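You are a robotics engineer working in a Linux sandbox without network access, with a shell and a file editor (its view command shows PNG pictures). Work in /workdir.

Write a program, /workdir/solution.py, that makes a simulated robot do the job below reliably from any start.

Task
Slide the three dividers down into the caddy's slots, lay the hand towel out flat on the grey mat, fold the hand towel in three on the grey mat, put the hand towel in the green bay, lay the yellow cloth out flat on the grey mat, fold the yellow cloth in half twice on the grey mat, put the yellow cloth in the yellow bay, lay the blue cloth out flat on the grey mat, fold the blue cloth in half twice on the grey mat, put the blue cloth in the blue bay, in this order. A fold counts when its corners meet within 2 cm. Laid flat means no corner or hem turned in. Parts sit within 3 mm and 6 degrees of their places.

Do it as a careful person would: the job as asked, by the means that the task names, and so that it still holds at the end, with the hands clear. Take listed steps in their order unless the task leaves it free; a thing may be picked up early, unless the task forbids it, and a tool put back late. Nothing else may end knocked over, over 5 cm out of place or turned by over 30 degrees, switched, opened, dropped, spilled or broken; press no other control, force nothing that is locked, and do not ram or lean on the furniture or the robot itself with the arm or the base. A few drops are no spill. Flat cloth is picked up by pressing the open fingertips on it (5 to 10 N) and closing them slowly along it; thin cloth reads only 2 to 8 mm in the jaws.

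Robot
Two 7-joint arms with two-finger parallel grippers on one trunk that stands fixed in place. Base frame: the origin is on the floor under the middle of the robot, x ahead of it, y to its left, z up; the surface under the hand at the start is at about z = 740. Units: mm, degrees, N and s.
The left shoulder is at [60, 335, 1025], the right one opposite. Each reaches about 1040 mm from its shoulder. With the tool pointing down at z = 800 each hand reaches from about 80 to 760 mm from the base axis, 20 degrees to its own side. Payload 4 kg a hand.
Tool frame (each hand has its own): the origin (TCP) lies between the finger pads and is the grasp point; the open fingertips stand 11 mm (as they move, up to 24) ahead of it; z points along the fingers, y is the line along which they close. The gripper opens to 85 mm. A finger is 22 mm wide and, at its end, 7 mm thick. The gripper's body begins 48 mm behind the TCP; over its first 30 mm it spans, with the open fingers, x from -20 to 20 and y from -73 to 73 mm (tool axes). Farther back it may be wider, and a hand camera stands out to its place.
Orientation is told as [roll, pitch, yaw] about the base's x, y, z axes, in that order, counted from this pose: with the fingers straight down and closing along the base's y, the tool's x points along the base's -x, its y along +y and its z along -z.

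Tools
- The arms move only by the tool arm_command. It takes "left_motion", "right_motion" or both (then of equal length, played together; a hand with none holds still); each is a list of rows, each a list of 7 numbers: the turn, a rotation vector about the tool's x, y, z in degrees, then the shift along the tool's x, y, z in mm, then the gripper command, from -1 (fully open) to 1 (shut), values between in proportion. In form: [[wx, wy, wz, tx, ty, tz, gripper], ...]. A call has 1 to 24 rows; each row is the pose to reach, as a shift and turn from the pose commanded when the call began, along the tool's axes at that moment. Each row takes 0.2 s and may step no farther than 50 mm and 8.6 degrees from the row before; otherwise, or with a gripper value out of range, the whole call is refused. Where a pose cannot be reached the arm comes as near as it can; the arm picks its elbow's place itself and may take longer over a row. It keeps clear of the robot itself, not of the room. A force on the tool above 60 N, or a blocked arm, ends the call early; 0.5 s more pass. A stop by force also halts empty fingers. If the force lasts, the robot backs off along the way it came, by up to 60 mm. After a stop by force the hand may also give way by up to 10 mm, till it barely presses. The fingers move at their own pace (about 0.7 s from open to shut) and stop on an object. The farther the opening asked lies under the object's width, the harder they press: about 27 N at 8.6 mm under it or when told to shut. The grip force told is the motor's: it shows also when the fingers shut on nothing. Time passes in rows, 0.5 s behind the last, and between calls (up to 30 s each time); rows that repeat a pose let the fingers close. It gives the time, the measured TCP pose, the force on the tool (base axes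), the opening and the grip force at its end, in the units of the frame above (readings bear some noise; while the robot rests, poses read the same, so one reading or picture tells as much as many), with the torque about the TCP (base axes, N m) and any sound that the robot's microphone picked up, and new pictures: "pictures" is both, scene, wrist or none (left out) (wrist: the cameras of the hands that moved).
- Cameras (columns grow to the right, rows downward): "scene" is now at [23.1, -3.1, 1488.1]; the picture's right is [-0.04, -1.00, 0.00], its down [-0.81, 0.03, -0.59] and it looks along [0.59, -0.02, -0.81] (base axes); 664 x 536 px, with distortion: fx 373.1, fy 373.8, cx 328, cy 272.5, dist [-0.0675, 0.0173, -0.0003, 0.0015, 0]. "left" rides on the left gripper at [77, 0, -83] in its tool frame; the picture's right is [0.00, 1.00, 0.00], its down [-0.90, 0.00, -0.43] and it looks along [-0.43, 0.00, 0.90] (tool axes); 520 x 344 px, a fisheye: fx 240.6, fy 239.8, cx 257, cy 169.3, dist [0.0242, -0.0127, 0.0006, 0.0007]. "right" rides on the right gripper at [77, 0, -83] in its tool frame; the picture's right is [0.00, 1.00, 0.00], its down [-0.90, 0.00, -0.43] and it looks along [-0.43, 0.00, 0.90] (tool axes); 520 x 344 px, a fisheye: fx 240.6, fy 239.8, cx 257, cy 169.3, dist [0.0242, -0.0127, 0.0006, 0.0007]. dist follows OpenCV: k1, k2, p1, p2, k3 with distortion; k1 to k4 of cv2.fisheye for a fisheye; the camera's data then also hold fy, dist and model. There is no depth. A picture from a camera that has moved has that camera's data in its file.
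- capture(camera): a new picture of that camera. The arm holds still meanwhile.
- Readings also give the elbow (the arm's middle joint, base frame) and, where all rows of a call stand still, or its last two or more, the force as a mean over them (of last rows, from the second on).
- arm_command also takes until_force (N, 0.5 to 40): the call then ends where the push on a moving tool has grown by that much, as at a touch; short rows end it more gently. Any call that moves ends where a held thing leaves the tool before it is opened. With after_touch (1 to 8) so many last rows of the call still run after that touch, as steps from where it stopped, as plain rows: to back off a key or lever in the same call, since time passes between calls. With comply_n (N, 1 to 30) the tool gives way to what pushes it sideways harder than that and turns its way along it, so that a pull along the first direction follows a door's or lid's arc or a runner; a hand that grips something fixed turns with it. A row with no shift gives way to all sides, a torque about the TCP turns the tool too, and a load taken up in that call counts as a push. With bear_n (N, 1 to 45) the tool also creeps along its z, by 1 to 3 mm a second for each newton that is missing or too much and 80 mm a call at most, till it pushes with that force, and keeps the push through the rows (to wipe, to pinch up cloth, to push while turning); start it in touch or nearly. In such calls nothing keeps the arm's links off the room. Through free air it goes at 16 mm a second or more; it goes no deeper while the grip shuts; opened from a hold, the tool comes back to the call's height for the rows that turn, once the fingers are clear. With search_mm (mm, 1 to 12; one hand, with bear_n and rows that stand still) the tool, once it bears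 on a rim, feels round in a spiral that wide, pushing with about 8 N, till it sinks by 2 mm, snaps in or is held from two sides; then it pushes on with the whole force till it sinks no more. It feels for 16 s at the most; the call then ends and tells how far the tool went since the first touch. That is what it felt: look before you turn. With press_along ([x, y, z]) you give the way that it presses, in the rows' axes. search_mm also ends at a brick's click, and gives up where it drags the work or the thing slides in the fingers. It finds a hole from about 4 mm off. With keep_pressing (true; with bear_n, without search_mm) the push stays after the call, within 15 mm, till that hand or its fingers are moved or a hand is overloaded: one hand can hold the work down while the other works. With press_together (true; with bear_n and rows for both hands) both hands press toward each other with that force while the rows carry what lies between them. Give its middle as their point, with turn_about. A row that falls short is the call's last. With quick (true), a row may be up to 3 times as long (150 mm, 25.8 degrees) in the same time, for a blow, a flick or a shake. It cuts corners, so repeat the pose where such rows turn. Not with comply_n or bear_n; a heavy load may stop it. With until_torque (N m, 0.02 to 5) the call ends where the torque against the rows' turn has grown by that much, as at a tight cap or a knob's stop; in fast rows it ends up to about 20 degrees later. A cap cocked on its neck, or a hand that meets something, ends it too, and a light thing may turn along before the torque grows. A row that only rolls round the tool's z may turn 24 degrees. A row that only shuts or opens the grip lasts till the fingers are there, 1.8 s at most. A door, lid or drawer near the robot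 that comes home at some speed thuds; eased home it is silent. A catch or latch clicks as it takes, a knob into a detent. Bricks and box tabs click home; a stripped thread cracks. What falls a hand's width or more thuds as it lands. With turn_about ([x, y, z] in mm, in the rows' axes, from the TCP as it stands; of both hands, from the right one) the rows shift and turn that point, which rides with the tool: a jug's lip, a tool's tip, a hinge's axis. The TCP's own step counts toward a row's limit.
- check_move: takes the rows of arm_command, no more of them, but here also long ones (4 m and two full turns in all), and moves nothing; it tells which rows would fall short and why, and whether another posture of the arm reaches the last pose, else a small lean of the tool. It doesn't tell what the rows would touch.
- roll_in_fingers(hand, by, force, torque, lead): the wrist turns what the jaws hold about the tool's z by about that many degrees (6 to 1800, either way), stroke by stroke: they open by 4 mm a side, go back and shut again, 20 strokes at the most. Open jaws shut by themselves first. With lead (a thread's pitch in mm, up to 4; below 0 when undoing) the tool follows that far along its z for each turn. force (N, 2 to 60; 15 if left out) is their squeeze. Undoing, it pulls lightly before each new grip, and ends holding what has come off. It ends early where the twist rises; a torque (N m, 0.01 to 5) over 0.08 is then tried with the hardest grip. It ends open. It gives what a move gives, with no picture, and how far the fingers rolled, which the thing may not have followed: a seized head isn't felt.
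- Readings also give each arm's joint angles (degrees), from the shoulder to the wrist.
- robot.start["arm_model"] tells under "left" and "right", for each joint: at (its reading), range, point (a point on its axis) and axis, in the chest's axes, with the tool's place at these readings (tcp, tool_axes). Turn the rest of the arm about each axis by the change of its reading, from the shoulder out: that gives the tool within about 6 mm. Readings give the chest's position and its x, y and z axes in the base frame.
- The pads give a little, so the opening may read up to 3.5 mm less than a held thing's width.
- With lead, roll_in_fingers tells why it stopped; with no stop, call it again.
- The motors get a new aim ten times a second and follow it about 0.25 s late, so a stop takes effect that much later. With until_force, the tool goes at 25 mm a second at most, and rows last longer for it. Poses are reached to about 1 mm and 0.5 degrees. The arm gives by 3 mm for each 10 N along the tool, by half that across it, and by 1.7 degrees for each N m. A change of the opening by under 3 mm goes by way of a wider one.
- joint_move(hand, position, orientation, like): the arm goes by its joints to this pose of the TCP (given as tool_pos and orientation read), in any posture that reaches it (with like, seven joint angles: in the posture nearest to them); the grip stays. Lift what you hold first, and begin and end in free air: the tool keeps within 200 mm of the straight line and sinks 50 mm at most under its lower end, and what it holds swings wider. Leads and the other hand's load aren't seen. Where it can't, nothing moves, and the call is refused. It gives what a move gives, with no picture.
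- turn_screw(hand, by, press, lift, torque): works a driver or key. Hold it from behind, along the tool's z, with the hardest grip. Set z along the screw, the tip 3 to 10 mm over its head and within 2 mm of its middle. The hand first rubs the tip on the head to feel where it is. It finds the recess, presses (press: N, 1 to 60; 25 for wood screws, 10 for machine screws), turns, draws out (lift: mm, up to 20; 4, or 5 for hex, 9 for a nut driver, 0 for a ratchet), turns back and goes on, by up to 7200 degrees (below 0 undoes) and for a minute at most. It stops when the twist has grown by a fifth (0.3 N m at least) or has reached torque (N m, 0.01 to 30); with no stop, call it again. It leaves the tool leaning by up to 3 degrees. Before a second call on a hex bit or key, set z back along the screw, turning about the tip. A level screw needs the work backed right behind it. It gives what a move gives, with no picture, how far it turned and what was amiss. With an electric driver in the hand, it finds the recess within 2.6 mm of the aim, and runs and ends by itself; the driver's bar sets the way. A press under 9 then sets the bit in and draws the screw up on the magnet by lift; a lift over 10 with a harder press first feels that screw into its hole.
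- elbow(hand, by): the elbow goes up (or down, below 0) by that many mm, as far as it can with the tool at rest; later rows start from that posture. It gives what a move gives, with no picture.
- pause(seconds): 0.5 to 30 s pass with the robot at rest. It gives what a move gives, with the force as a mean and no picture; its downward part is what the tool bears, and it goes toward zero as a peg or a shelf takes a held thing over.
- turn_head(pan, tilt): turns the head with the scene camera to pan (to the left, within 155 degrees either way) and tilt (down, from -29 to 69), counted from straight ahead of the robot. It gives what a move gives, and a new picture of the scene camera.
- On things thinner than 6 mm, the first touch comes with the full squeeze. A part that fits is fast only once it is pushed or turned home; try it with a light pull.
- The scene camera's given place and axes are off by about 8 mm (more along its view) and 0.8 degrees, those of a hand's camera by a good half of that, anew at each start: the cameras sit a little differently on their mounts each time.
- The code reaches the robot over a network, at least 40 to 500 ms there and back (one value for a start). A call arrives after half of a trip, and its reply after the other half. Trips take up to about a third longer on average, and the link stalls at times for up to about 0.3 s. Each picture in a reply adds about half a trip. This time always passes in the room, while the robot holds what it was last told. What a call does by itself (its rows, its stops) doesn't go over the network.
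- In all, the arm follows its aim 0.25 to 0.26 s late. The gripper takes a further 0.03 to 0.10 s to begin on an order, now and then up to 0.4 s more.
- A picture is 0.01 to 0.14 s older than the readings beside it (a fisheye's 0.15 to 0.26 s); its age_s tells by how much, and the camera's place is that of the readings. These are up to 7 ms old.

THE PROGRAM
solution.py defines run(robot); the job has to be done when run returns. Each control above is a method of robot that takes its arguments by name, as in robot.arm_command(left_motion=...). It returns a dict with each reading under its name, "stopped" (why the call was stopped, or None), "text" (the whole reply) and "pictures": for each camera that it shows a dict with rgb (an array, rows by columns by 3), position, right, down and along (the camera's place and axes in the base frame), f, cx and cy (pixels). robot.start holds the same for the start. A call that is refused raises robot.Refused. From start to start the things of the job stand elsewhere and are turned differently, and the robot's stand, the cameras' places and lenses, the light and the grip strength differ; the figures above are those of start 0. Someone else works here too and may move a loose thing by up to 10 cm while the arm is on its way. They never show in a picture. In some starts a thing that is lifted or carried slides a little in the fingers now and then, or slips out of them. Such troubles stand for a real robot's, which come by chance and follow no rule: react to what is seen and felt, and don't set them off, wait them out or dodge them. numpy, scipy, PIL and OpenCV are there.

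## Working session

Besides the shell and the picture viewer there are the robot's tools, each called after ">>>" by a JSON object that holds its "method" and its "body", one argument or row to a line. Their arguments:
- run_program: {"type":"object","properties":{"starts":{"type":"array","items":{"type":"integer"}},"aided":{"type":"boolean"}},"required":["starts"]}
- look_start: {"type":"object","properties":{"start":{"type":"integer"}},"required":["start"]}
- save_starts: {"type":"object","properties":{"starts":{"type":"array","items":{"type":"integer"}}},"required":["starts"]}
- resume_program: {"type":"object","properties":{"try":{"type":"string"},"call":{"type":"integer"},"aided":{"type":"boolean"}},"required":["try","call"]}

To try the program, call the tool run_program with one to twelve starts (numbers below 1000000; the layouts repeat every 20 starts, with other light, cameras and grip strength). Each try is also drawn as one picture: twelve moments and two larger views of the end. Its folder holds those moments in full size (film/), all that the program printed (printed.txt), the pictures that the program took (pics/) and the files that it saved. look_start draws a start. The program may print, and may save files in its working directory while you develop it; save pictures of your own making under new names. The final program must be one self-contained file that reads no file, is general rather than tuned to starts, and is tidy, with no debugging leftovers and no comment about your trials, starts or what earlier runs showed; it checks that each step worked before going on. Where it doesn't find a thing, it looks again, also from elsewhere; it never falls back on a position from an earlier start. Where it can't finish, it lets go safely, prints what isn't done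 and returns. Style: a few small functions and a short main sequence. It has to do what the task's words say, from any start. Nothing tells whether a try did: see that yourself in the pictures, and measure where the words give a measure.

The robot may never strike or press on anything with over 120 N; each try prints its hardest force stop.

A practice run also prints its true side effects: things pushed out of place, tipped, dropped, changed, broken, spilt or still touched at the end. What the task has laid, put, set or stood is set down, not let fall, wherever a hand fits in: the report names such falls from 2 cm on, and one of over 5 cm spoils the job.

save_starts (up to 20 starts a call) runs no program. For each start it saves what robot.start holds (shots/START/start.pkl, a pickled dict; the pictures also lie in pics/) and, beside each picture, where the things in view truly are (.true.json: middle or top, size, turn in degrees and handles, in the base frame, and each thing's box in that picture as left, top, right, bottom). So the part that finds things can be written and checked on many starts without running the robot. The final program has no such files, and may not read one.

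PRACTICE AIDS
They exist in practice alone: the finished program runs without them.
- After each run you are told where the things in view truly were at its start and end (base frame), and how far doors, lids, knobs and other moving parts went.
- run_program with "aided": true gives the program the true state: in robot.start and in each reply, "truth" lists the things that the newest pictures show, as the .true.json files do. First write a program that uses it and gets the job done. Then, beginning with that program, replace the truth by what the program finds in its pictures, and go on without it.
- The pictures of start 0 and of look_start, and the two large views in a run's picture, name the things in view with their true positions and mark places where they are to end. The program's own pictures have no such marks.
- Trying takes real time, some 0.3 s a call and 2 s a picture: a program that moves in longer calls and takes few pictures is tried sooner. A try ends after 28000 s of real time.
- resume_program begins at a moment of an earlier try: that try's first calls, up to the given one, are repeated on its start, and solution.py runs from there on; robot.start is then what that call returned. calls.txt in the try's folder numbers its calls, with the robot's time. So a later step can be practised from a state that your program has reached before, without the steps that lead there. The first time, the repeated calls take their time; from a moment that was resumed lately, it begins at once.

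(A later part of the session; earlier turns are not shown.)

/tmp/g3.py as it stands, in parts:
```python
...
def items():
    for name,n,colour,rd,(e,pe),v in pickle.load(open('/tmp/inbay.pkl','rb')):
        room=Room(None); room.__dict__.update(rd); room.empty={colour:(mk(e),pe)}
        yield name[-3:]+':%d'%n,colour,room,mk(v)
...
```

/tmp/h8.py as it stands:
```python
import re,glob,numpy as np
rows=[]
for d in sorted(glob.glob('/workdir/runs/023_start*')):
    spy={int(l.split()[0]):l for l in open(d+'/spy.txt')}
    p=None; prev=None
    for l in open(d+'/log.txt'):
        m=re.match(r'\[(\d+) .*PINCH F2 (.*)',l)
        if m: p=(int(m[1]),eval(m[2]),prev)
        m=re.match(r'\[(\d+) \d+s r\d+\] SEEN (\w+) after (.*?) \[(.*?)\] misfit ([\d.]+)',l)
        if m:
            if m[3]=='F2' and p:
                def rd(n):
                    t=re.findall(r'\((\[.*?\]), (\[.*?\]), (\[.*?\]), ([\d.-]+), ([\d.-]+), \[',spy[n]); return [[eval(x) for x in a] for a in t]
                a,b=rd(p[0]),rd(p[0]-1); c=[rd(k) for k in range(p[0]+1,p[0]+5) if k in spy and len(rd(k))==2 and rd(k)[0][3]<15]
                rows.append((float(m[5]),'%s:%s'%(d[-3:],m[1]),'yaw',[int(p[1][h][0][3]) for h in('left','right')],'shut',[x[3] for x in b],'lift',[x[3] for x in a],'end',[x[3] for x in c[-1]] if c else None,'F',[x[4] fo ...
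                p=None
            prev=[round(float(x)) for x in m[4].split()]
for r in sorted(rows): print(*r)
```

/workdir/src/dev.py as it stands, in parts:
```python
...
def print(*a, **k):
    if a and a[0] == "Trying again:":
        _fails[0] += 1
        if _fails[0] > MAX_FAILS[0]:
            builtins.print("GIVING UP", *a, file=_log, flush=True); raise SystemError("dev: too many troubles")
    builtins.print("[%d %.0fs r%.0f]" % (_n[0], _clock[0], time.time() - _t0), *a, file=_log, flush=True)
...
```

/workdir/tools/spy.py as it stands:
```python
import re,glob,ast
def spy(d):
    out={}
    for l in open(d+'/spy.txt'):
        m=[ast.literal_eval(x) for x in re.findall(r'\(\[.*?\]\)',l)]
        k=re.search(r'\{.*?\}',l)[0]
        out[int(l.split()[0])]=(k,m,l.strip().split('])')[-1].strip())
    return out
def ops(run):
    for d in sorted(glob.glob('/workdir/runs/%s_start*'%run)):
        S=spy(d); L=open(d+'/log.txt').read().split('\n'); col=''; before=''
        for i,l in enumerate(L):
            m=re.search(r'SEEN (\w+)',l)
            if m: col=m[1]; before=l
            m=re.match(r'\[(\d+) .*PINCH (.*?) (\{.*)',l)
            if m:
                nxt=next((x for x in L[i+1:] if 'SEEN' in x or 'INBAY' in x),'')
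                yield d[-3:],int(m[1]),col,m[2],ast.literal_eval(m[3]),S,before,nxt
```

```bash
cd /workdir && awk '$1>=114 && $1<=122' runs/024_start612/spy.txt | cut -c1-420; echo; sed -n 113,124p runs/024_start612/calls.txt | cut -c1-300; cat src/dev.py | head -120
```

```text
115 arm_command {'left_motion': 18, 'right_motion': 18} 290.6 ([368.2, 325.9, 912.3], [-0.4, -0.7, -165.2], [0.5, -0.3, -0.2], 70.6, 0.2, [18.6, 11.6, 21.0, 122.4, -5.3, 47.8, -9.1]) ([391.6, -19.0, 888.5], [0.1, -6.7, -153.5], [0.0, 0.9, -0.9], 70.6, 0.0, [40.8, 33.4, -1.6, 91.6, -1.0, 61.4, -15.2]) None
116 arm_command {'left_motion': 17, 'right_motion': 17} 294.7 ([400.0, 244.2, 822.6], [0.1, -12.2, -84.3], [-0.6, 0.4, 1.0], 70.6, 0.0, [23.5, 27.6, 26.7, 126.5, -44.4, 35.8, -57.1]) ([407.7, 151.8, 822.8], [0.0, -12.1, 95.8], [0.4, -0.4, 0.6], 70.6, 0.0, [61.0, 46.4, 20.4, 83.2, -32.3, 48.5, -110.9]) None
117 arm_command {'left_motion': 2, 'right_motion': 2} 295.9 ([396.3, 247.2, 784.3], [0.0, -12.3, -83.8], [0.2, 0.5, -0.4], 70.6, 0.1, [18.1, 32.7, 20.6, 128.7, -53.3, 29.4, -47.8]) ([408.9, 152.3, 785.3], [0.1, -12.1, 95.9], [-0.2, 0.1, 0.8], 70.6, 0.1, [60.0, 49.7, 18.6, 84.3, -34.1, 44.2, -108.7]) None
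118 arm_command {'left_motion': 6, 'right_motion': 6, 'until_force': 5} 297.8 ([399.9, 245.9, 761.0], [0.1, -11.8, -83.8], [0.3, 0.2, 0.8], 70.6, 0.2, [16.0, 36.4, 17.0, 128.7, -58.2, 25.7, -43.4]) ([409.2, 152.3, 759.6], [0.0, -12.1, 96.5], [-0.1, 0.5, 0.5], 70.6, 0.2, [59.2, 52.1, 17.3, 84.6, -35.1, 41.4, -106.9]) None
119 arm_command {'left_motion': 4, 'right_motion': 4, 'bear_n': 23} 299.8 ([401.7, 242.7, 755.6], [0.1, -12.2, -83.8], [-1.2, -0.2, 16.9], 74.9, 7.6, [15.1, 37.4, 15.6, 128.4, -59.9, 25.0, -42.0]) ([412.0, 158.8, 756.7], [-1.2, -12.5, 96.5], [1.3, -1.5, 17.7], 74.1, 6.9, [59.7, 52.6, 17.3, 84.4, -35.4, 39.8, -107.1]) None
120 arm_command {'left_motion': 16, 'right_motion': 16, 'bear_n': 23} 375.7 ([401.4, 237.3, 727.4], [0.1, -11.9, -83.8], [-0.7, 0.3, 25.7], 87.9, 0.1, [11.8, 41.8, 9.5, 128.3, -67.0, 19.5, -35.7]) ([410.8, 166.0, 727.5], [-0.3, -12.8, 96.3], [-2.3, -4.1, 23.1], 88.4, 0.0, [58.8, 56.1, 15.7, 82.9, -36.8, 38.3, -106.1]) None
121 arm_command {'left_motion': 2, 'right_motion': 2} 383.3 ([403.7, 238.5, 736.9], [0.1, -12.0, -83.8], [0.2, 0.4, 5.9], 87.6, 1.7, [13.1, 40.3, 11.7, 128.1, -64.1, 21.6, -38.5]) ([414.3, 167.5, 742.0], [-0.5, -12.9, 96.3], [0.6, -1.2, 7.1], 80.5, 4.0, [59.0, 54.9, 16.5, 82.4, -36.2, 39.9, -106.9]) None
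122 arm_command {'left_motion': 3, 'right_motion': 3} 384.6 ([401.8, 237.2, 776.9], [0.4, -12.4, -83.7], [0.7, 0.0, 0.2], 45.7, 0.3, [18.1, 34.0, 18.4, 128.3, -55.4, 27.6, -47.6]) ([408.6, 164.2, 767.0], [-0.2, -12.4, 96.2], [0.3, 0.7, -1.2], 46.8, 0.7, [60.2, 52.1, 17.9, 82.9, -34.8, 42.6, -108.7]) stopped in row 3 (left hand): the held thing left the tool; the commanded pose is now the measured one

113 284.9 s arm_command
114 285.1 s capture
115 290.6 s arm_command
116 294.7 s arm_command
117 295.9 s arm_command
118 297.8 s arm_command
119 299.8 s arm_command
120 375.7 s arm_command
121 383.3 s arm_command
122 384.6 s arm_command
123 390.4 s arm_command
124 390.5 s capture


# ---- development only
import pickle, time, sys, os, builtins, traceback
np.set_printoptions(suppress=True, precision=1, linewidth=220)
_log = open("log.txt", "w"); _t0 = time.time(); _n = [0]; _clock = [0.0]
_fails = [0]; MAX_FAILS = [1000]
def print(*a, **k):
    if a and a[0] == "Trying again:":
        _fails[0] += 1
        if _fails[0] > MAX_FAILS[0]:
            builtins.print("GIVING UP", *a, file=_log, flush=True); raise SystemError("dev: too many troubles")
    builtins.print("[%d %.0fs r%.0f]" % (_n[0], _clock[0], time.time() - _t0), *a, file=_log, flush=True)
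class Spy:
    def __init__(self, robot):
        self._r = robot; self.start = robot.start; self.Refused = robot.Refused; self.truth = robot.start.get("truth"); self.calls = open("spy.txt", "w")
    def __getattr__(self, name):
        f = getattr(self._r, name)
        def call(**k):
            _n[0] += 1
            r = f(**k)
            _clock[0] = r.get("clock", _clock[0])
            if r.get("truth"): self.truth = r["truth"]
            if name == "capture":
                return r
            if name != "check_move":
                builtins.print(_n[0], name, {a: (len(b) if "motion" in a else b) for a, b in k.items()}, r.get("clock"), *[(r[h + "_tool_pos"], r[h + "_orientation"], r[h + "_contact_force"], r[h + "_width"], r[h + "_grasp_force"], r[h + "_joint angles"]) for h in HANDS if h + "_motion" in k or k.get("hand") == h], r["stopped"], file=self.calls, flush=True)
                odd = [l for l in r["text"].split("\n") if not l.startswith(("left", "right", "clock", "chest", "head", "stopped in row", "stops so far", "hardest press"))]
                if odd: print("TEXT", odd)
                if r["stopped"] and "as much as was asked" not in r["stopped"]: print("STOP", r["stopped"])
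            return r
        return call
os.makedirs("v", exist_ok=True)
_pic = Rig.picture
def _picture(self, camera):
    p = _pic(self, camera)
    pickle.dump((camera, p, self.mounts[camera], {k: v for k, v in self.last.items() if k not in ("pictures", "text", "arm_model")}, dict(self.opening)), open("v/%04d.pkl" % _n[0], "wb"))
    return p
Rig.picture = _picture
def save_state(room, tag):
    d = {k: v for k, v in room.__dict__.items() if k != "rig"}
    pickle.dump((d, room.rig.mounts, room.rig.seats, dict(room.rig.opening)), open("state_%s.pkl" % tag, "wb"))
    print("STATE", tag)
def load_state(robot, path):
    d, mounts, seats, opening = pickle.load(open(path, "rb"))
    rig = Rig.__new__(Rig); rig.robot = robot; rig.last = robot.start; rig.mounts, rig.seats, rig.opening = mounts, seats, opening
    rig.arms = {hand: Arm(robot.start['arm_model'][hand], robot.start['chest position']) for hand in HANDS}
    room = Room(rig); room.__dict__.update(d)
    if "left_tool_pos" not in rig.last:
        rig.last = robot.pause(seconds=0.5)
    return room
START = int(os.getcwd().split("start")[-1].split("_")[0]) if "start" in os.getcwd() else 0
os.makedirs("o", exist_ok=True)
def draw(outline, tag, marks=()):
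    v, pts = outline.view, grid(outline.middle - 220, outline.middle + 219, 1.0)
    im = np.ascontiguousarray(v.sample(v.rgb, at_height(pts, 744))[::-1, ::-1, ::-1])
    px = lambda p: tuple(int(x) for x in (pts[-1, -1] - p)[::-1])
    for c in outline.corners():
        if c.score > 0.05:
            cv2.putText(im, "%d" % (100 * c.score), px(c.tip + 24 * unit(c.tip - outline.middle) + (-6, 12)), 0, 0.7, (0, 0, 0), 2)
    for m in marks:
        cv2.circle(im, px(np.asarray(m)[:2]), 10, (255, 0, 255), 1)
    cv2.putText(im, "%d:%d" % (START, _n[0]), (5, 25), 0, 0.9, (255, 255, 255), 2)
    cv2.putText(im, tag, (5, 430), 0, 0.85, (0, 0, 255), 2)
    cv2.imwrite("o/%04d.png" % _n[0], im)
LAST = [None]; TAG = [""]
_trace = trace
def trace(room, view, *a):
    o = _trace(room, view, *a)
    if o: o.view = view; LAST[0] = o
    return o
_view_bay = view_bay; BAY_VIEW = [None]
def view_bay(room, colour):
    BAY_VIEW[0] = _view_bay(room, colour); print("BAYVIEW", colour, room.caddy); return BAY_VIEW[0]
_trace_in_bay = trace_in_bay
def trace_in_bay(room, colour):
    o = _trace_in_bay(room, colour)
    if o:
        o.view = BAY_VIEW[0]; LAST[0] = o
        print("INBAY", colour, o.sides(), "misfit %.1f seams %.3f" % (o.misfit(), o.seams()), "at", local(room.caddy, o.middle) - BAYS[colour][0], room.in_bay(colour, o.rim, 4).all())
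    else: print("INBAY", colour, None)
    return o
_pinch = pinch
def pinch(room, aims, jaw, *more, **k):
    if LAST[0]: draw(LAST[0], TAG[0], aims.values())
    try:
        _pinch(room, aims, jaw, *more, **k)
    finally:
        print("PINCH", TAG[0], {h: (a[[0, 1, 3, 5]].round().tolist(), room.rig.width(h)) for h, a in aims.items()})
_clash = Rig.clash
def _c(self, goals):
    d = _clash(self, goals)
    if d > -5: print("CLASH", round(d), {h: (np.round(self.pose(h)).tolist(), np.round(g[-1]).tolist()) for h, g in goals.items()})
    return d
Rig.clash = _c
_route = Rig.route
def _r(self, goals):
    paths, d = _route(self, goals)
    if d > 3: print("ROUTE", round(d), [np.round(self.pose(h)).tolist() for h in HANDS], {h: np.round(g).tolist() for h, g in goals.items()})
    return paths, d
Rig.route = _r
def logged(name):
    f = globals()[name]
    def g(*a, **k):
        r = f(*a, **k); print(name, r); return r
    globals()[name] = g
for _name in ("plate_in_plane", "look_at_bar", "seated"): logged(_name)
whole = globals().get("run")
def run(robot):
    try:
        dev(Spy(robot))
    except Exception:
        print("dev stop" if "dev: too" in traceback.format_exc() else traceback.format_exc()[-700:]); builtins.print(traceback.format_exc()[-80:])
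```

```bash
cd /workdir; grep -c "something hard" runs/02[23]_start*/log.txt | grep -v ":0"; python3 - <<'E'
exec(open('/workdir/tools/spy.py').read())
import numpy as np
for run in ('022','023','024'):
  for d in sorted(glob.glob('/workdir/runs/%s_start*'%run)):
    S=spy(d); out=[]; fm=0
    for n,(k,m,st) in S.items():
        fm=max([fm]+[x[4] for x in m])
        b=re.search(r"'bear_n': (\d+)",k)
        if b and int(b[1])>=15 and "'left_motion': 4" in k and len(m)==2 and m[0][3]>50:
            out.append('%s:%.0f/%.0f(%.0f,%.0f)'%(b[1],m[0][3],m[1][3],m[0][2][2],m[1][2][2]))
    print(d[-12:],'maxF',fm,*out)
E
python3 /tmp/h8.py | cut -c1-200
```

```text
runs/022_start519/log.txt:1
runs/023_start606/log.txt:2
runs/023_start612/log.txt:1
022_start513 maxF 31.6 16:68/68(15,15) 16:68/68(15,14) 16:68/68(14,15)
022_start514 maxF 39.5 16:67/68(17,16) 16:68/68(17,16) 16:67/67(15,16)
022_start515 maxF 35.6 16:67/68(17,15) 16:68/67(16,16)
022_start516 maxF 21.5 16:68/68(16,12) 16:68/68(18,14)
022_start517 maxF 25.6 16:69/68(16,14) 16:68/68(16,14)
022_start518 maxF 25.6 16:68/66(15,16) 16:68/68(17,13)
022_start519 maxF 33.7 16:67/68(17,14) 16:68/68(16,15) 16:68/68(17,15)
022_start520 maxF 35.4 16:68/68(16,16) 16:68/68(16,15)
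022_start521 maxF 34.4 16:68/67(12,14) 16:67/66(13,17)
022_start522 maxF 24.5 16:70/69(16,15) 16:69/69(14,15)
022_start523 maxF 44.5 16:68/67(15,14)
022_start524 maxF 37.6 16:68/67(14,15) 16:68/68(15,15) 16:67/68(16,14)
023_start605 maxF 32.5 16:68/69(15,16) 16:69/68(16,15) 16:68/68(15,15) 16:68/68(15,19)
023_start606 maxF 44.6 16:68/68(16,15) 16:68/67(16,16) 16:68/68(16,16) 16:68/68(16,16)
023_start607 maxF 27.6 16:69/68(17,15) 16:69/69(15,15) 16:69/68(17,15)
023_start608 maxF 22.5 16:68/68(16,15) 16:68/68(16,16) 16:68/68(13,13) 16:68/68(17,16)
023_start609 maxF 28.6
023_start610 maxF 44.7 16:68/68(15,13)
023_start611 maxF 42.7 16:66/67(16,15) 16:68/67(14,16)
023_start612 maxF 24.7 16:68/68(14,14) 16:69/68(16,14) 16:69/69(16,16) 16:68/68(15,16) 16:68/68(16,16)
023_start613 maxF 25.1
023_start614 maxF 22.5 16:69/69(15,15) 16:70/69(17,15) 16:69/70(15,15) 16:69/69(14,15) 16:69/69(15,14) 16:69/69(16,15) 16:70/69(16,16)
023_start615 maxF 34.8 16:68/68(16,14) 16:68/68(15,14) 16:68/68(16,15) 16:68/68(15,14)
023_start616 maxF 45.5 16:67/67(15,15) 16:67/67(16,16) 16:68/68(16,16) 16:68/67(15,15)
024_start605 maxF 32.8 23:74/74(17,19) 17:83/82(16,13) 23:74/73(18,20)
024_start606 maxF 44.4 17:82/82(16,17) 23:72/72(20,20) 17:82/82(17,15)
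024_start607 maxF 27.6 17:84/83(15,16) 23:74/74(22,19)
024_start608 maxF 22.7 23:73/74(17,16) 17:82/83(18,14) 23:74/73(15,19)
024_start609 maxF 28.6 23:74/74(21,20) 17:84/83(13,15) 23:74/74(20,18) 17:84/83(14,15)
024_start610 maxF 44.4 17:81/82(14,15) 23:72/72(17,18) 17:82/81(13,15) 23:72/71(21,18)
024_start611 maxF 42.7 17:82/81(12,18) 23:72/72(19,19) 17:82/82(14,18)
024_start612 maxF 24.9 23:75/74(17,18) 17:84/83(16,16) 23:74/73(22,17)
024_start613 maxF 30.5 23:73/73(21,18) 17:83/82(15,15) 23:74/73(23,20)
024_start614 maxF 22.8 17:84/84(15,14) 23:77/74(17,20) 17:85/84(14,14)
024_start615 maxF 34.5 17:83/83(16,14) 23:73/73(22,17)
024_start616 maxF 45.8 23:72/73(23,17) 17:82/83(16,16) 23:73/72(16,21)
2.0 612:300 yaw [-83, 97] shut [11.8, 6.5] lift [6.4, 5.0] end [6.0, 5.0] F [23.7] fz [16.4, 16.3] pitch [-12, -13] [121, 245, 121, 244]
4.1 612:418 yaw [-85, 95] shut [7.3, 6.3] lift [6.8, 4.9] end [6.5, 4.9] F [11.5] fz [16.1, 16.5] pitch [-12, -12] [122, 246, 122, 242]
4.1 615:606 yaw [-84, 96] shut [5.8, 5.7] lift [4.8, 4.0] end [4.8, 4.0] F [34.0] fz [16.4, 15.9] pitch [-12, -13] [124, 247, 119, 248]
4.4 614:905 yaw [-84, 96] shut [5.8, 7.8] lift [5.8, 6.4] end [5.2, 6.0] F [7.9] fz [15.4, 17.1] pitch [-12, -13] [121, 246, 122, 242]
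4.5 615:958 yaw [-84, 96] shut [4.5, 7.1] lift [3.9, 4.0] end [3.9, 3.7] F [33.9] fz [17.7, 18.2] pitch [-12, -13] [123, 245, 122, 245]
4.5 616:932 yaw [-84, 96] shut [7.3, 6.5] lift [6.7, 3.5] end [6.5, 3.5] F [16.4] fz [16.4, 15.8] pitch [-12, -12] [121, 247, 121, 242]
4.9 606:1186 yaw [-85, 95] shut [7.2, 8.5] lift [6.5, 3.4] end [6.0, 3.4] F [9.7] fz [17.1, 15.4] pitch [-12, -12] [123, 252, 122, 239]
5.0 615:850 yaw [-84, 96] shut [6.5, 6.8] lift [3.4, 4.5] end [3.4, 4.5] F [33.8] fz [17.7, 15.7] pitch [-12, -12] [123, 241, 121, 247]
5.1 606:547 yaw [-83, 97] shut [8.0, 7.3] lift [7.4, 6.5] end [7.4, 6.1] F [11.1] fz [14.8, 16.8] pitch [-12, -13] [122, 246, 121, 243]
5.2 616:498 yaw [-83, 97] shut [6.5, 7.7] lift [5.9, 5.6] end [5.9, 3.2] F [10.3] fz [15.6, 15.5] pitch [-12, -12] [123, 245, 122, 244]
5.3 607:850 yaw [-79, 101] shut [6.8, 8.5] lift [5.4, 5.6] end [4.8, 4.2] F [26.9] fz [16.6, 17.1] pitch [-12, -13] [121, 247, 122, 237]
5.6 610:355 yaw [-84, 96] shut [13.9, 3.9] lift [13.4, 3.5] end [13.4, 3.5] F [35.8] fz [17.2, 15.9] pitch [-12, -13] [122, 243, 122, 247]
5.7 605:480 yaw [-82, 98] shut [8.8, 7.7] lift [6.7, 4.4] end [5.8, 4.0] F [7.4] fz [18.2, 16.7] pitch [-12, -12] [121, 247, 122, 242]
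5.8 608:302 yaw [-82, 98] shut [7.6, 5.6] lift [6.3, 4.3] end [6.3, 4.3] F [11.0] fz [17.2, 15.3] pitch [-12, -13] [121, 244, 121, 244]
6.0 606:421 yaw [-85, 95] shut [8.1, 6.8] lift [7.1, 6.0] end [6.9, 3.6] F [18.4] fz [15.0, 15.8] pitch [-13, -12] [121, 245, 121, 242]
7.2 614:1018 yaw [-84, 96] shut [12.5, 6.8] lift [10.5, 4.7] end [5.3, 4.7] F [14.8] fz [16.1, 17.2] pitch [-13, -13] [122, 243, 120, 250]
7.4 605:652 yaw [-82, 98] shut [7.3, 5.4] lift [7.3, 4.0] end [6.6, 4.0] F [12.8] fz [17.2, 15.6] pitch [-12, -12] [122, 247, 121, 242]
7.9 606:797 yaw [-82, 98] shut [7.9, 6.2] lift [4.1, 5.1] end [4.1, 3.6] F [43.6] fz [16.5, 15.7] pitch [-12, -13] [122, 243, 120, 244]
7.9 614:470 yaw [-83, 97] shut [6.3, 8.6] lift [5.1, 5.9] end [5.1, 4.3] F [22.2] fz [16.7, 17.6] pitch [-12, -13] [121, 243, 123, 245]
8.1 611:966 yaw [-83, 97] shut [9.7, 4.6] lift [4.1, 3.6] end [4.1, 3.6] F [41.8] fz [16.1, 15.6] pitch [-12, -12] [123, 246, 123, 244]
9.1 616:401 yaw [-85, 95] shut [4.4, 7.6] lift [4.4, 3.0] end [4.4, 2.1] F [12.5] fz [16.9, 17.5] pitch [-13, -13] [121, 243, 120, 245]
9.2 607:1186 yaw [-85, 95] shut [7.5, 5.3] lift [2.9, 5.0] end [2.9, 5.0] F [26.7] fz [18.0, 15.6] pitch [-12, -12] [124, 246, 120, 248]
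9.3 611:444 yaw [-84, 96] shut [12.5, 4.0] lift [4.3, 3.6] end [4.3, 3.6] F [6.7] fz [16.9, 15.4] pitch [-12, -13] [121, 245, 121, 245]
9.4 616:668 yaw [-83, 97] shut [6.6, 4.2] lift [4.9, 4.2] end [4.9, 4.2] F [44.4] fz [17.4, 16.6] pitch [-12, -13] [120, 246, 122, 247]
10.6 614:598 yaw [-84, 96] shut [7.6, 4.0] lift [4.3, 4.0] end [4.3, 4.0] F [4.7] fz [14.5, 16.5] pitch [-12, -13] [122, 247, 121, 240]
10.9 612:504 yaw [-84, 96] shut [8.8, 6.0] lift [7.7, 4.4] end [7.2, 4.4] F [12.4] fz [17.6, 17.8] pitch [-12, -13] [122, 245, 122, 243]
12.4 614:281 yaw [-83, 97] shut [8.0, 7.5] lift [5.3, 5.7] end [5.3, 3.7] F [16.1] fz [16.6, 16.4] pitch [-12, -13] [121, 245, 120, 241]
12.6 608:935 yaw [-81, 99] shut [12.1, 3.1] lift [5.5, 2.4] end [5.5, 2.4] F [21.0] fz [16.7, 17.2] pitch [-12, -12] [125, 248, 120, 247]
12.8 612:858 yaw [-84, 96] shut [7.2, 6.9] lift [6.4, 5.8] end [6.4, 5.8] F [8.4] fz [14.9, 17.5] pitch [-12, -13] [120, 248, 123, 244]
13.2 615:754 yaw [-81, 99] shut [6.4, 7.0] lift [6.1, 5.9] end [4.7, 5.9] F [9.7] fz [15.7, 17.9] pitch [-12, -13] [119, 243, 124, 244]
14.2 614:406 yaw [-83, 97] shut [9.6, 4.4] lift [3.7, 3.9] end [3.7, 4.5] F [21.5] fz [16.6, 17.1] pitch [-12, -12] [122, 249, 122, 241]
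14.6 605:233 yaw [-84, 96] shut [10.1, 4.1] lift [6.1, 4.0] end [4.8, 4.0] F [19.1] fz [15.9, 17.7] pitch [-12, -12] [122, 242, 122, 248]
14.6 612:956 yaw [-84, 96] shut [7.0, 7.9] lift [2.8, 4.9] end [2.5, 4.9] F [23.3] fz [17.6, 17.8] pitch [-12, -13] [122, 248, 122, 245]
15.2 608:650 yaw [-81, 99] shut [12.2, 6.5] lift [5.8, 5.8] end [4.8, 4.9] F [14.8] fz [17.2, 15.2] pitch [-12, -13] [125, 251, 120, 240]
17.7 608:454 yaw [-83, 97] shut [7.5, 4.8] lift [2.6, 4.6] end [3.3, 4.6] F [4.5] fz [16.5, 16.8] pitch [-12, -13] [122, 244, 121, 248]
21.2 605:392 yaw [-84, 96] shut [8.3, 3.6] lift [2.5, 3.6] end [2.5, 3.6] F [31.5] fz [15.3, 17.1] pitch [-12, -13] [123, 245, 121, 249]
21.2 607:1096 yaw [-83, 97] shut [8.0, 3.5] lift [2.5, 3.5] end [2.5, 3.5] F [26.8] fz [15.1, 15.8] pitch [-12, -12] [122, 246, 122, 244]
24.7 614:780 yaw [-83, 97] shut [8.3, 8.3] lift [2.8, 3.5] end [2.8, 3.5] F [21.5] fz [15.2, 16.3] pitch [-12, -12] [121, 246, 122, 250]
```

```bash
cd /workdir && head -22 runs/024_start608/log.txt | cut -c1-330; grep -B4 "something hard" runs/024_start611/log.txt | head -12 | cut -c1-300; grep -h -A1 "PINCH U" runs/024_start*/log.txt | cut -c1-250; cat src/caddy.py | sed -n 95,252p
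```

```text
[4 19s r32] BAYVIEW blue [ 441.2 -164.9   -0.2]
[8 26s r43] SEEN blue after  [115.4  96.6 147.1  98.1] misfit 19.3 share 0.21 at [ 700. -146.] seams 0.197 lag 87 lacks [14, 11, 11, 19]
[14 38s r75] PINCH spread {'right': ([729.0, -82.0, -4.0, -155.0], 6.7)}
[14 38s r75] CLASH 65 {'right': ([730.0, -82.0, 771.0, -4.0, 0.0, -155.0], [405.0, 399.0, 778.0, 30.0, 0.0, -180.0])}
[14 38s r75] Trying again: the arms would meet
[20 48s r95] SEEN blue after spread [142.6  95.5 162.7 104.7] misfit 18.6 share 0.257 at [ 694. -126.] seams 0.156 lag 91 lacks [17, 11, 12, 13]
[26 59s r126] PINCH spread {'right': ([687.0, -184.0, -4.0, -106.0], 2.3)}
[26 59s r126] CLASH 65 {'right': ([690.0, -184.0, 771.0, -4.0, 0.0, -106.0], [405.0, 399.0, 778.0, 30.0, 0.0, -180.0])}
[26 59s r126] Trying again: the arms would meet
[32 69s r146] SEEN blue after spread [147.2  94.2 152.5 102.2] misfit 18.1 share 0.246 at [ 690. -127.] seams 0.173 lag 82 lacks [15, 18, 9, 17]
[38 81s r181] PINCH spread {'right': ([697.0, -142.0, -4.0, -122.0], 2.9)}
[38 81s r182] CLASH 65 {'right': ([698.0, -141.0, 771.0, -4.0, -0.0, -122.0], [405.0, 399.0, 778.0, 30.0, 0.0, -180.0])}
[38 81s r182] Trying again: the arms would meet
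[44 91s r200] SEEN blue after spread [152.4  87.1 170.1 108.9] misfit 19.3 share 0.261 at [ 672. -120.] seams 0.195 lag 92 lacks [15, 19, 14, 14]
[50 112s r254] PINCH fetch {'left': ([664.0, -92.0, 0.0, 0.0], 2.8)}
[57 132s r305] SEEN blue after fetch [215.  231.7 211.9 136.4] misfit 26.2 share 0.531 at [380. 299.] seams 0.168 lag 46 lacks [10, 3, 26, 1]
[65 150s r339] PINCH spread {'right': ([433.0, 256.0, 4.0, 110.0], 3.3), 'left': ([382.0, 400.0, 4.0, 122.0], 2.8)}
[65 150s r339] CLASH -2 {'right': ([435.0, 255.0, 768.0, 4.0, -7.0, 110.0], [430.0, 149.0, 1060.0, -1.0, -12.0, 109.0]), 'left': ([382.0, 401.0, 775.0, 4.0, 0.0, 123.0], [382.0, 288.0, 1061.0, 3.0, 2.0, 109.0])}
[67 155s r354] CLASH -3 {'right': ([435.0, 134.0, 1060.0, -0.0, -9.0, 109.0], [490.0, 161.0, 774.0, -45.0, -4.0, 180.0]), 'left': ([378.0, 304.0, 1061.0, 4.0, 1.0, 109.0], [321.0, 160.0, 774.0, -45.0, 2.0, 180.0])}
[74 173s r394] SEEN blue after spread [224.2 189.3 241.  209.4] misfit 12.8 share 0.775 at [409. 259.] seams 0.111 lag 27 lacks [4, 6, 9, 13]
[81 188s r420] PINCH spread {'left': ([463.0, 352.0, 4.0, 93.0], 2.6), 'right': ([452.0, 187.0, -4.0, -119.0], 3.2)}
[82 190s r424] CLASH -4 {'left': ([464.0, 359.0, 774.0, 4.0, 17.0, 93.0], [410.0, 304.0, 1059.0, 0.0, 19.0, 86.0]), 'right': ([451.0, 184.0, 771.0, -4.0, 9.0, -120.0], [400.0, 136.0, 1059.0, -0.0, 19.0, -94.0])}
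[21 60s r132] SEEN yellow after spread [155.5 127.1 223.4  80. ] misfit 19.3 share 0.308 at [449. 282.] seams 0.078 lag 60 lacks [5, 18, 2, 11]
[27 76s r168] PINCH spread {'left': ([450.0, 205.0, -4.0, -134.0], 2.7)}
[33 90s r207] SEEN yellow after spread [189.9  85.  260.1 115.9] misfit 27.0 share 0.34 at [496. 287.] seams 0.044 lag 41 lacks [8, 9, 18, 26]
[39 109s r231] PINCH spread {'right': ([513.0, 200.0, 4.0, 108.0], 53.2), 'left': ([458.0, 387.0, 4.0, 124.0], 54.0)}
[39 109s r231] Trying again: something hard lies between the fingers
[45 129s r273] SEEN yellow after spread [195.4  85.3 256.1 109.5] misfit 28.9 share 0.341 at [497. 290.] seams 0.025 lag 43 lacks [8, 9, 17, 26]
[51 146s r295] PINCH spread {'right': ([514.0, 202.0, 4.0, 106.0], 53.0), 'left': ([458.0, 388.0, 4.0, 125.0], 53.9)}
[51 146s r295] Trying again: something hard lies between the fingers
--
[132 364s r770] SEEN yellow after sp A [235.6 240.2 243.9 243.5] misfit 5.9 share 0.972 at [395. 251.] seams 0.010 lag 7 lacks [2, 4, 4, 6]
[140 389s r812] PINCH F1 {'left': ([500.0, 258.0, 0.0, -176.0], 3.0), 'right': ([289.0, 244.0, 0.0, 4.0], 2.6)}
[146 403s r852] SEEN yellow after F1 [122.2 244.2 123.  244.6] misfit 6.2 share 0.504 at [403. 204.] seams 0.010 lag 6 lacks [4, 1, 4, 6]
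[228 763s r1992] PINCH U {'left': ([525.0, 206.0, 0.0, -174.0], 3.5), 'right': ([310.0, 184.0, 0.0, 6.0], 2.4)}
[234 778s r2049] SEEN blue after U [217.9 213.4  93.9 229.9] misfit 27.4 share 0.542 at [417. 198.] seams 0.154 lag 20 lacks [13, 5, 20, 11]
--
[277 890s r2155] PINCH U {'left': ([363.0, 229.0, 0.0, -86.0], 7.2), 'right': ([369.0, 143.0, 0.0, 94.0], 5.2)}
[289 919s r2223] SEEN yellow after U [ 79.  143.1 155.9 107. ] misfit 14.9 share 0.218 at [458. 247.] seams 0.098 lag 75 lacks [11, 15, 11, 7]
        self.rig = rig
        self.mat = 740.0
        self.caddy = None
        self.sure = False           # whether a hand's camera has confirmed the caddy's pose
        self.free = None            # where on TABLE the mat shows
        self.blocked = np.zeros(TABLE.shape[:2], bool)      # where the cloth in hand has no room
        self.gaps = None            # how far each point of TABLE is from a blocked one
        self.filled = []            # the slots that have their dividers
        self.let_go = np.zeros(2)   # where cloth was last let go
        self.empty = {}             # for each bay: a view of it before it was filled, and the caddy's pose then
        self.share, self.stalls = 0, 0      # how far a cloth was spread, and how many moves in a row have left it so
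        self.setbacks = 0           # how many moves in a row have gone wrong
        self.chance = np.random.default_rng(0)      # varies the choice of holds, so that a bad one is not tried for ever

    def park(self, *hands):
        """Lifts the hands clear, and only then opens them and takes them out of the head camera's way."""
        rig = self.rig
        for hand in hands:
            for _ in range(3):
                now = rig.pose(hand)
                if length(now[:3] - PARK[hand][:3]) < 10 and not rig.twisted(hand) and length(rig.drift(hand)) < 45:
                    break
                clear = shifted(now, dz=max(self.mat + 150 - now[2], 0))
                if now[2] < self.mat + 140 and rig.move({hand: clear}):
                    continue
                if rig.opening[hand] < OPEN:
                    rig.grip([hand], OPEN, rows=1)
                rig.swing(hand, PARK[hand])

    def reach(self, poses, opening=None):
        """Takes the hands through free air to these poses; a hand that has none gets out of the other's way."""
        rig, goals = self.rig, {**PARK, **poses}
        if "right" not in poses and goals["left"][1] > 60:
            goals["right"] = STANDBY
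        for attempt in range(4):
            self.park(*[hand for hand in HANDS if rig.twisted(hand) and not rig.holds(hand)])
            low = [hand for hand in HANDS if rig.pose(hand)[2] < self.mat + 90]
            if low:
                rig.move({hand: shifted(rig.pose(hand), dz=self.mat + 110 - rig.pose(hand)[2]) for hand in low})
            paths, depth = rig.route(goals)
            if depth > 8 and attempt == 0:
                self.park(*[hand for hand in HANDS if not rig.holds(hand)])
            elif depth > 12:
                raise Trouble("the arms are in each other's way")
            elif rig.move(paths, 245, opening, rest=1):
                if "left the tool" not in rig.last["stopped"]:
                    break
            elif attempt or not any(map(rig.twisted, poses)):
                return rig.settle(*HANDS)
        raise Trouble("a hand was stopped on its way")

    def find_caddy(self):
        """Finds the caddy with the head's camera, turning the head if need be."""
        if not any(self.track_caddy(view, 0.45, 14) for view in self.rig.head_views()):
            raise Trouble("the caddy is not to be seen")

    def track_caddy(self, view, least=0.6, leeway=20):
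        """Whether a view of the head's camera shows this share of the caddy; notes it if that has moved."""
        pose, share = rough_caddy(view, self.mat + FLOOR)
        marks = box((0, 0), 0, *CADDY_HALF)
        if share > least and (self.caddy is None or length(placed(pose, marks) - placed(self.caddy, marks)).max() > leeway):
            self.caddy, self.sure = pose, False
        return share > least

    def in_caddy(self, points, margin=0):
        return (np.abs(local(self.caddy, points)) < CADDY_HALF + margin).all(-1)

    def in_bay(self, colour, points, margin=0):
        middle, half = BAYS[colour]
        return (np.abs(local(self.caddy, points) - middle) < np.add(half, margin)).all(-1)

    def sight_caddy(self, hand):
        """Corrects the caddy's pose by a picture from a hand's camera, if that fits it, and gives that view."""
        picture = self.rig.picture(hand)
        pose, mount = fit_caddy([picture], self.caddy, self.mat + FLOOR, self.rig.mounts[hand])
        self.sure = pose is not None
        if self.sure:
            self.caddy = pose
        return View(picture, mount)

    def walls(self):
        """Points all along the caddy's walls and the dividers that are home."""
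        rim = box((0, 0), 0, *2 * CADDY_HALF)
        ends = [*zip(rim, np.roll(rim, 1, 0)), *[(POST, 2 * np.array(slot) - POST) for slot in self.filled]]
        return placed(self.caddy, np.vstack([np.linspace(*pair, 40) for pair in ends]))

    def map_mat(self, view, cloth=np.zeros(TABLE.shape[:2], bool)):
        """Notes where the mat is free, its faint printed lines included. What lies under a cloth and its shadow is as it was."""
        bare, square = bare_mat(view, self.mat, self.caddy), np.ones((3, 3))
        self.free = bare | ~ndimage.binary_opening(~bare, square, border_value=1)
        cloth, shadow = (ndimage.binary_dilation(cloth, square, steps) for steps in (1, 6))
        blocked = np.where(shadow, self.blocked, ~self.free) | self.in_caddy(TABLE, 3)
        blocked = ndimage.binary_opening(blocked, square, 2, border_value=1)
        self.blocked = blocked | ndimage.binary_dilation(blocked & ~shadow, square, 5, ~self.free & ~cloth)
        self.gaps = 5 * ndimage.distance_transform_edt(~self.blocked)

    def intrusions(self, cover):
        """How deep each of these balls lies in the mat or in what stands on it."""
        over = cover[:, 2] - self.mat
        return cover[:, 3] - np.minimum(over, np.hypot(lookup(self.gaps, TABLE, cover[:, :2]), (over - RIM - 4).clip(0)))

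    def on_mat(self, points, margin=0):
        """Which points lie within the outline of the free mat and the caddy, or a margin beyond it."""
        known = self.free | self.in_caddy(TABLE)
        hull = cv2.fillConvexPoly(np.zeros(known.shape, np.float32), cv2.convexHull(cv2.findNonZero(np.uint8(known))), 1)
        return lookup(np.float32(5 * ndimage.distance_transform_edt(hull == 0) <= margin), TABLE, points) > 0.5

    def free_spot(self, half, wish):
        """The middle, nearest to wish, of an upright box of free mat; where there is none, of the freest box."""
        size = 2 * np.round(np.asarray(half) / 5).astype(int) + 1
        taken = ndimage.uniform_filter(np.float32(self.blocked), size, mode="constant", cval=1) * size.prod()
        cost = 20 * np.maximum(taken - 2, 0) + length(TABLE - wish) + 10 * (TABLE[..., 0] - wish[0] - 150).clip(0)
        return TABLE[np.unravel_index(cost.argmin(), cost.shape)]

    def feel_floor(self, hand):
        """Learns the mat's height by touching the floor of the green bay."""
        spot = placed(self.caddy, BAYS["green"][0])
        above = np.array([*spot, self.mat + 70, 0, 0, bearing(spot - SHOULDER[hand][:2]) + SIDE[hand] * 70])
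        self.rig.travel({hand: above}, self.mat + 130, opening=0)
        if not self.rig.move({hand: shifted(above, dz=-80)}, speed=20, until_force=3):
            raise Trouble("the caddy's floor was not felt")
        self.mat = self.rig.pose(hand)[2] + 0.3 * self.rig.force(hand)[2] - TIP - FLOOR
        self.rig.move({hand: above}, opening=OPEN)

    def calibrate(self, hand):
        """Learns how a hand's camera sits on its mount from several views of the caddy."""
        rig, pictures = self.rig, []
        away = bearing(self.caddy[:2] - SHOULDER[hand][:2])
        for out, aside, height, turn in SURVEY_VIEWS:
            eye = at_height(placed([*self.caddy[:2], away], (out, aside * SIDE[hand])), self.mat + height)
            rig.move({hand: rig.viewpoint(hand, eye, away + SIDE[hand] * turn)}, opening=OPEN, rest=1)
            pictures.append(rig.picture(hand))
        pose, rig.mounts[hand] = fit_caddy(pictures, self.caddy, self.mat + FLOOR, rig.mounts[hand], True, (30, 12, 6, 4))
        self.sure = pose is not None
        if self.sure:
            self.caddy = pose
        return self.sure

    def survey(self):
        """Finds the caddy and the mat's height, and calibrates the hands' cameras on the caddy."""
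        self.park(*HANDS)
        self.find_caddy()
        self.map_mat(self.rig.look("scene"))
        self.feel_floor("right")
        for hand in ("right", "left"):
            for _ in range(3):
                done = self.calibrate(hand)
                self.park(hand)
                if done:
                    break
                self.find_caddy()
            else:
                raise Trouble(f"the {hand} camera could not be calibrated")
        self.calibrate_head()

    def calibrate_head(self):
        rig = self.rig
        rig.mounts["scene"] = fit_caddy([rig.picture("scene")], self.caddy, self.mat + FLOOR, np.zeros(6), True, (30, 12, 6), 0.05)[1]
```

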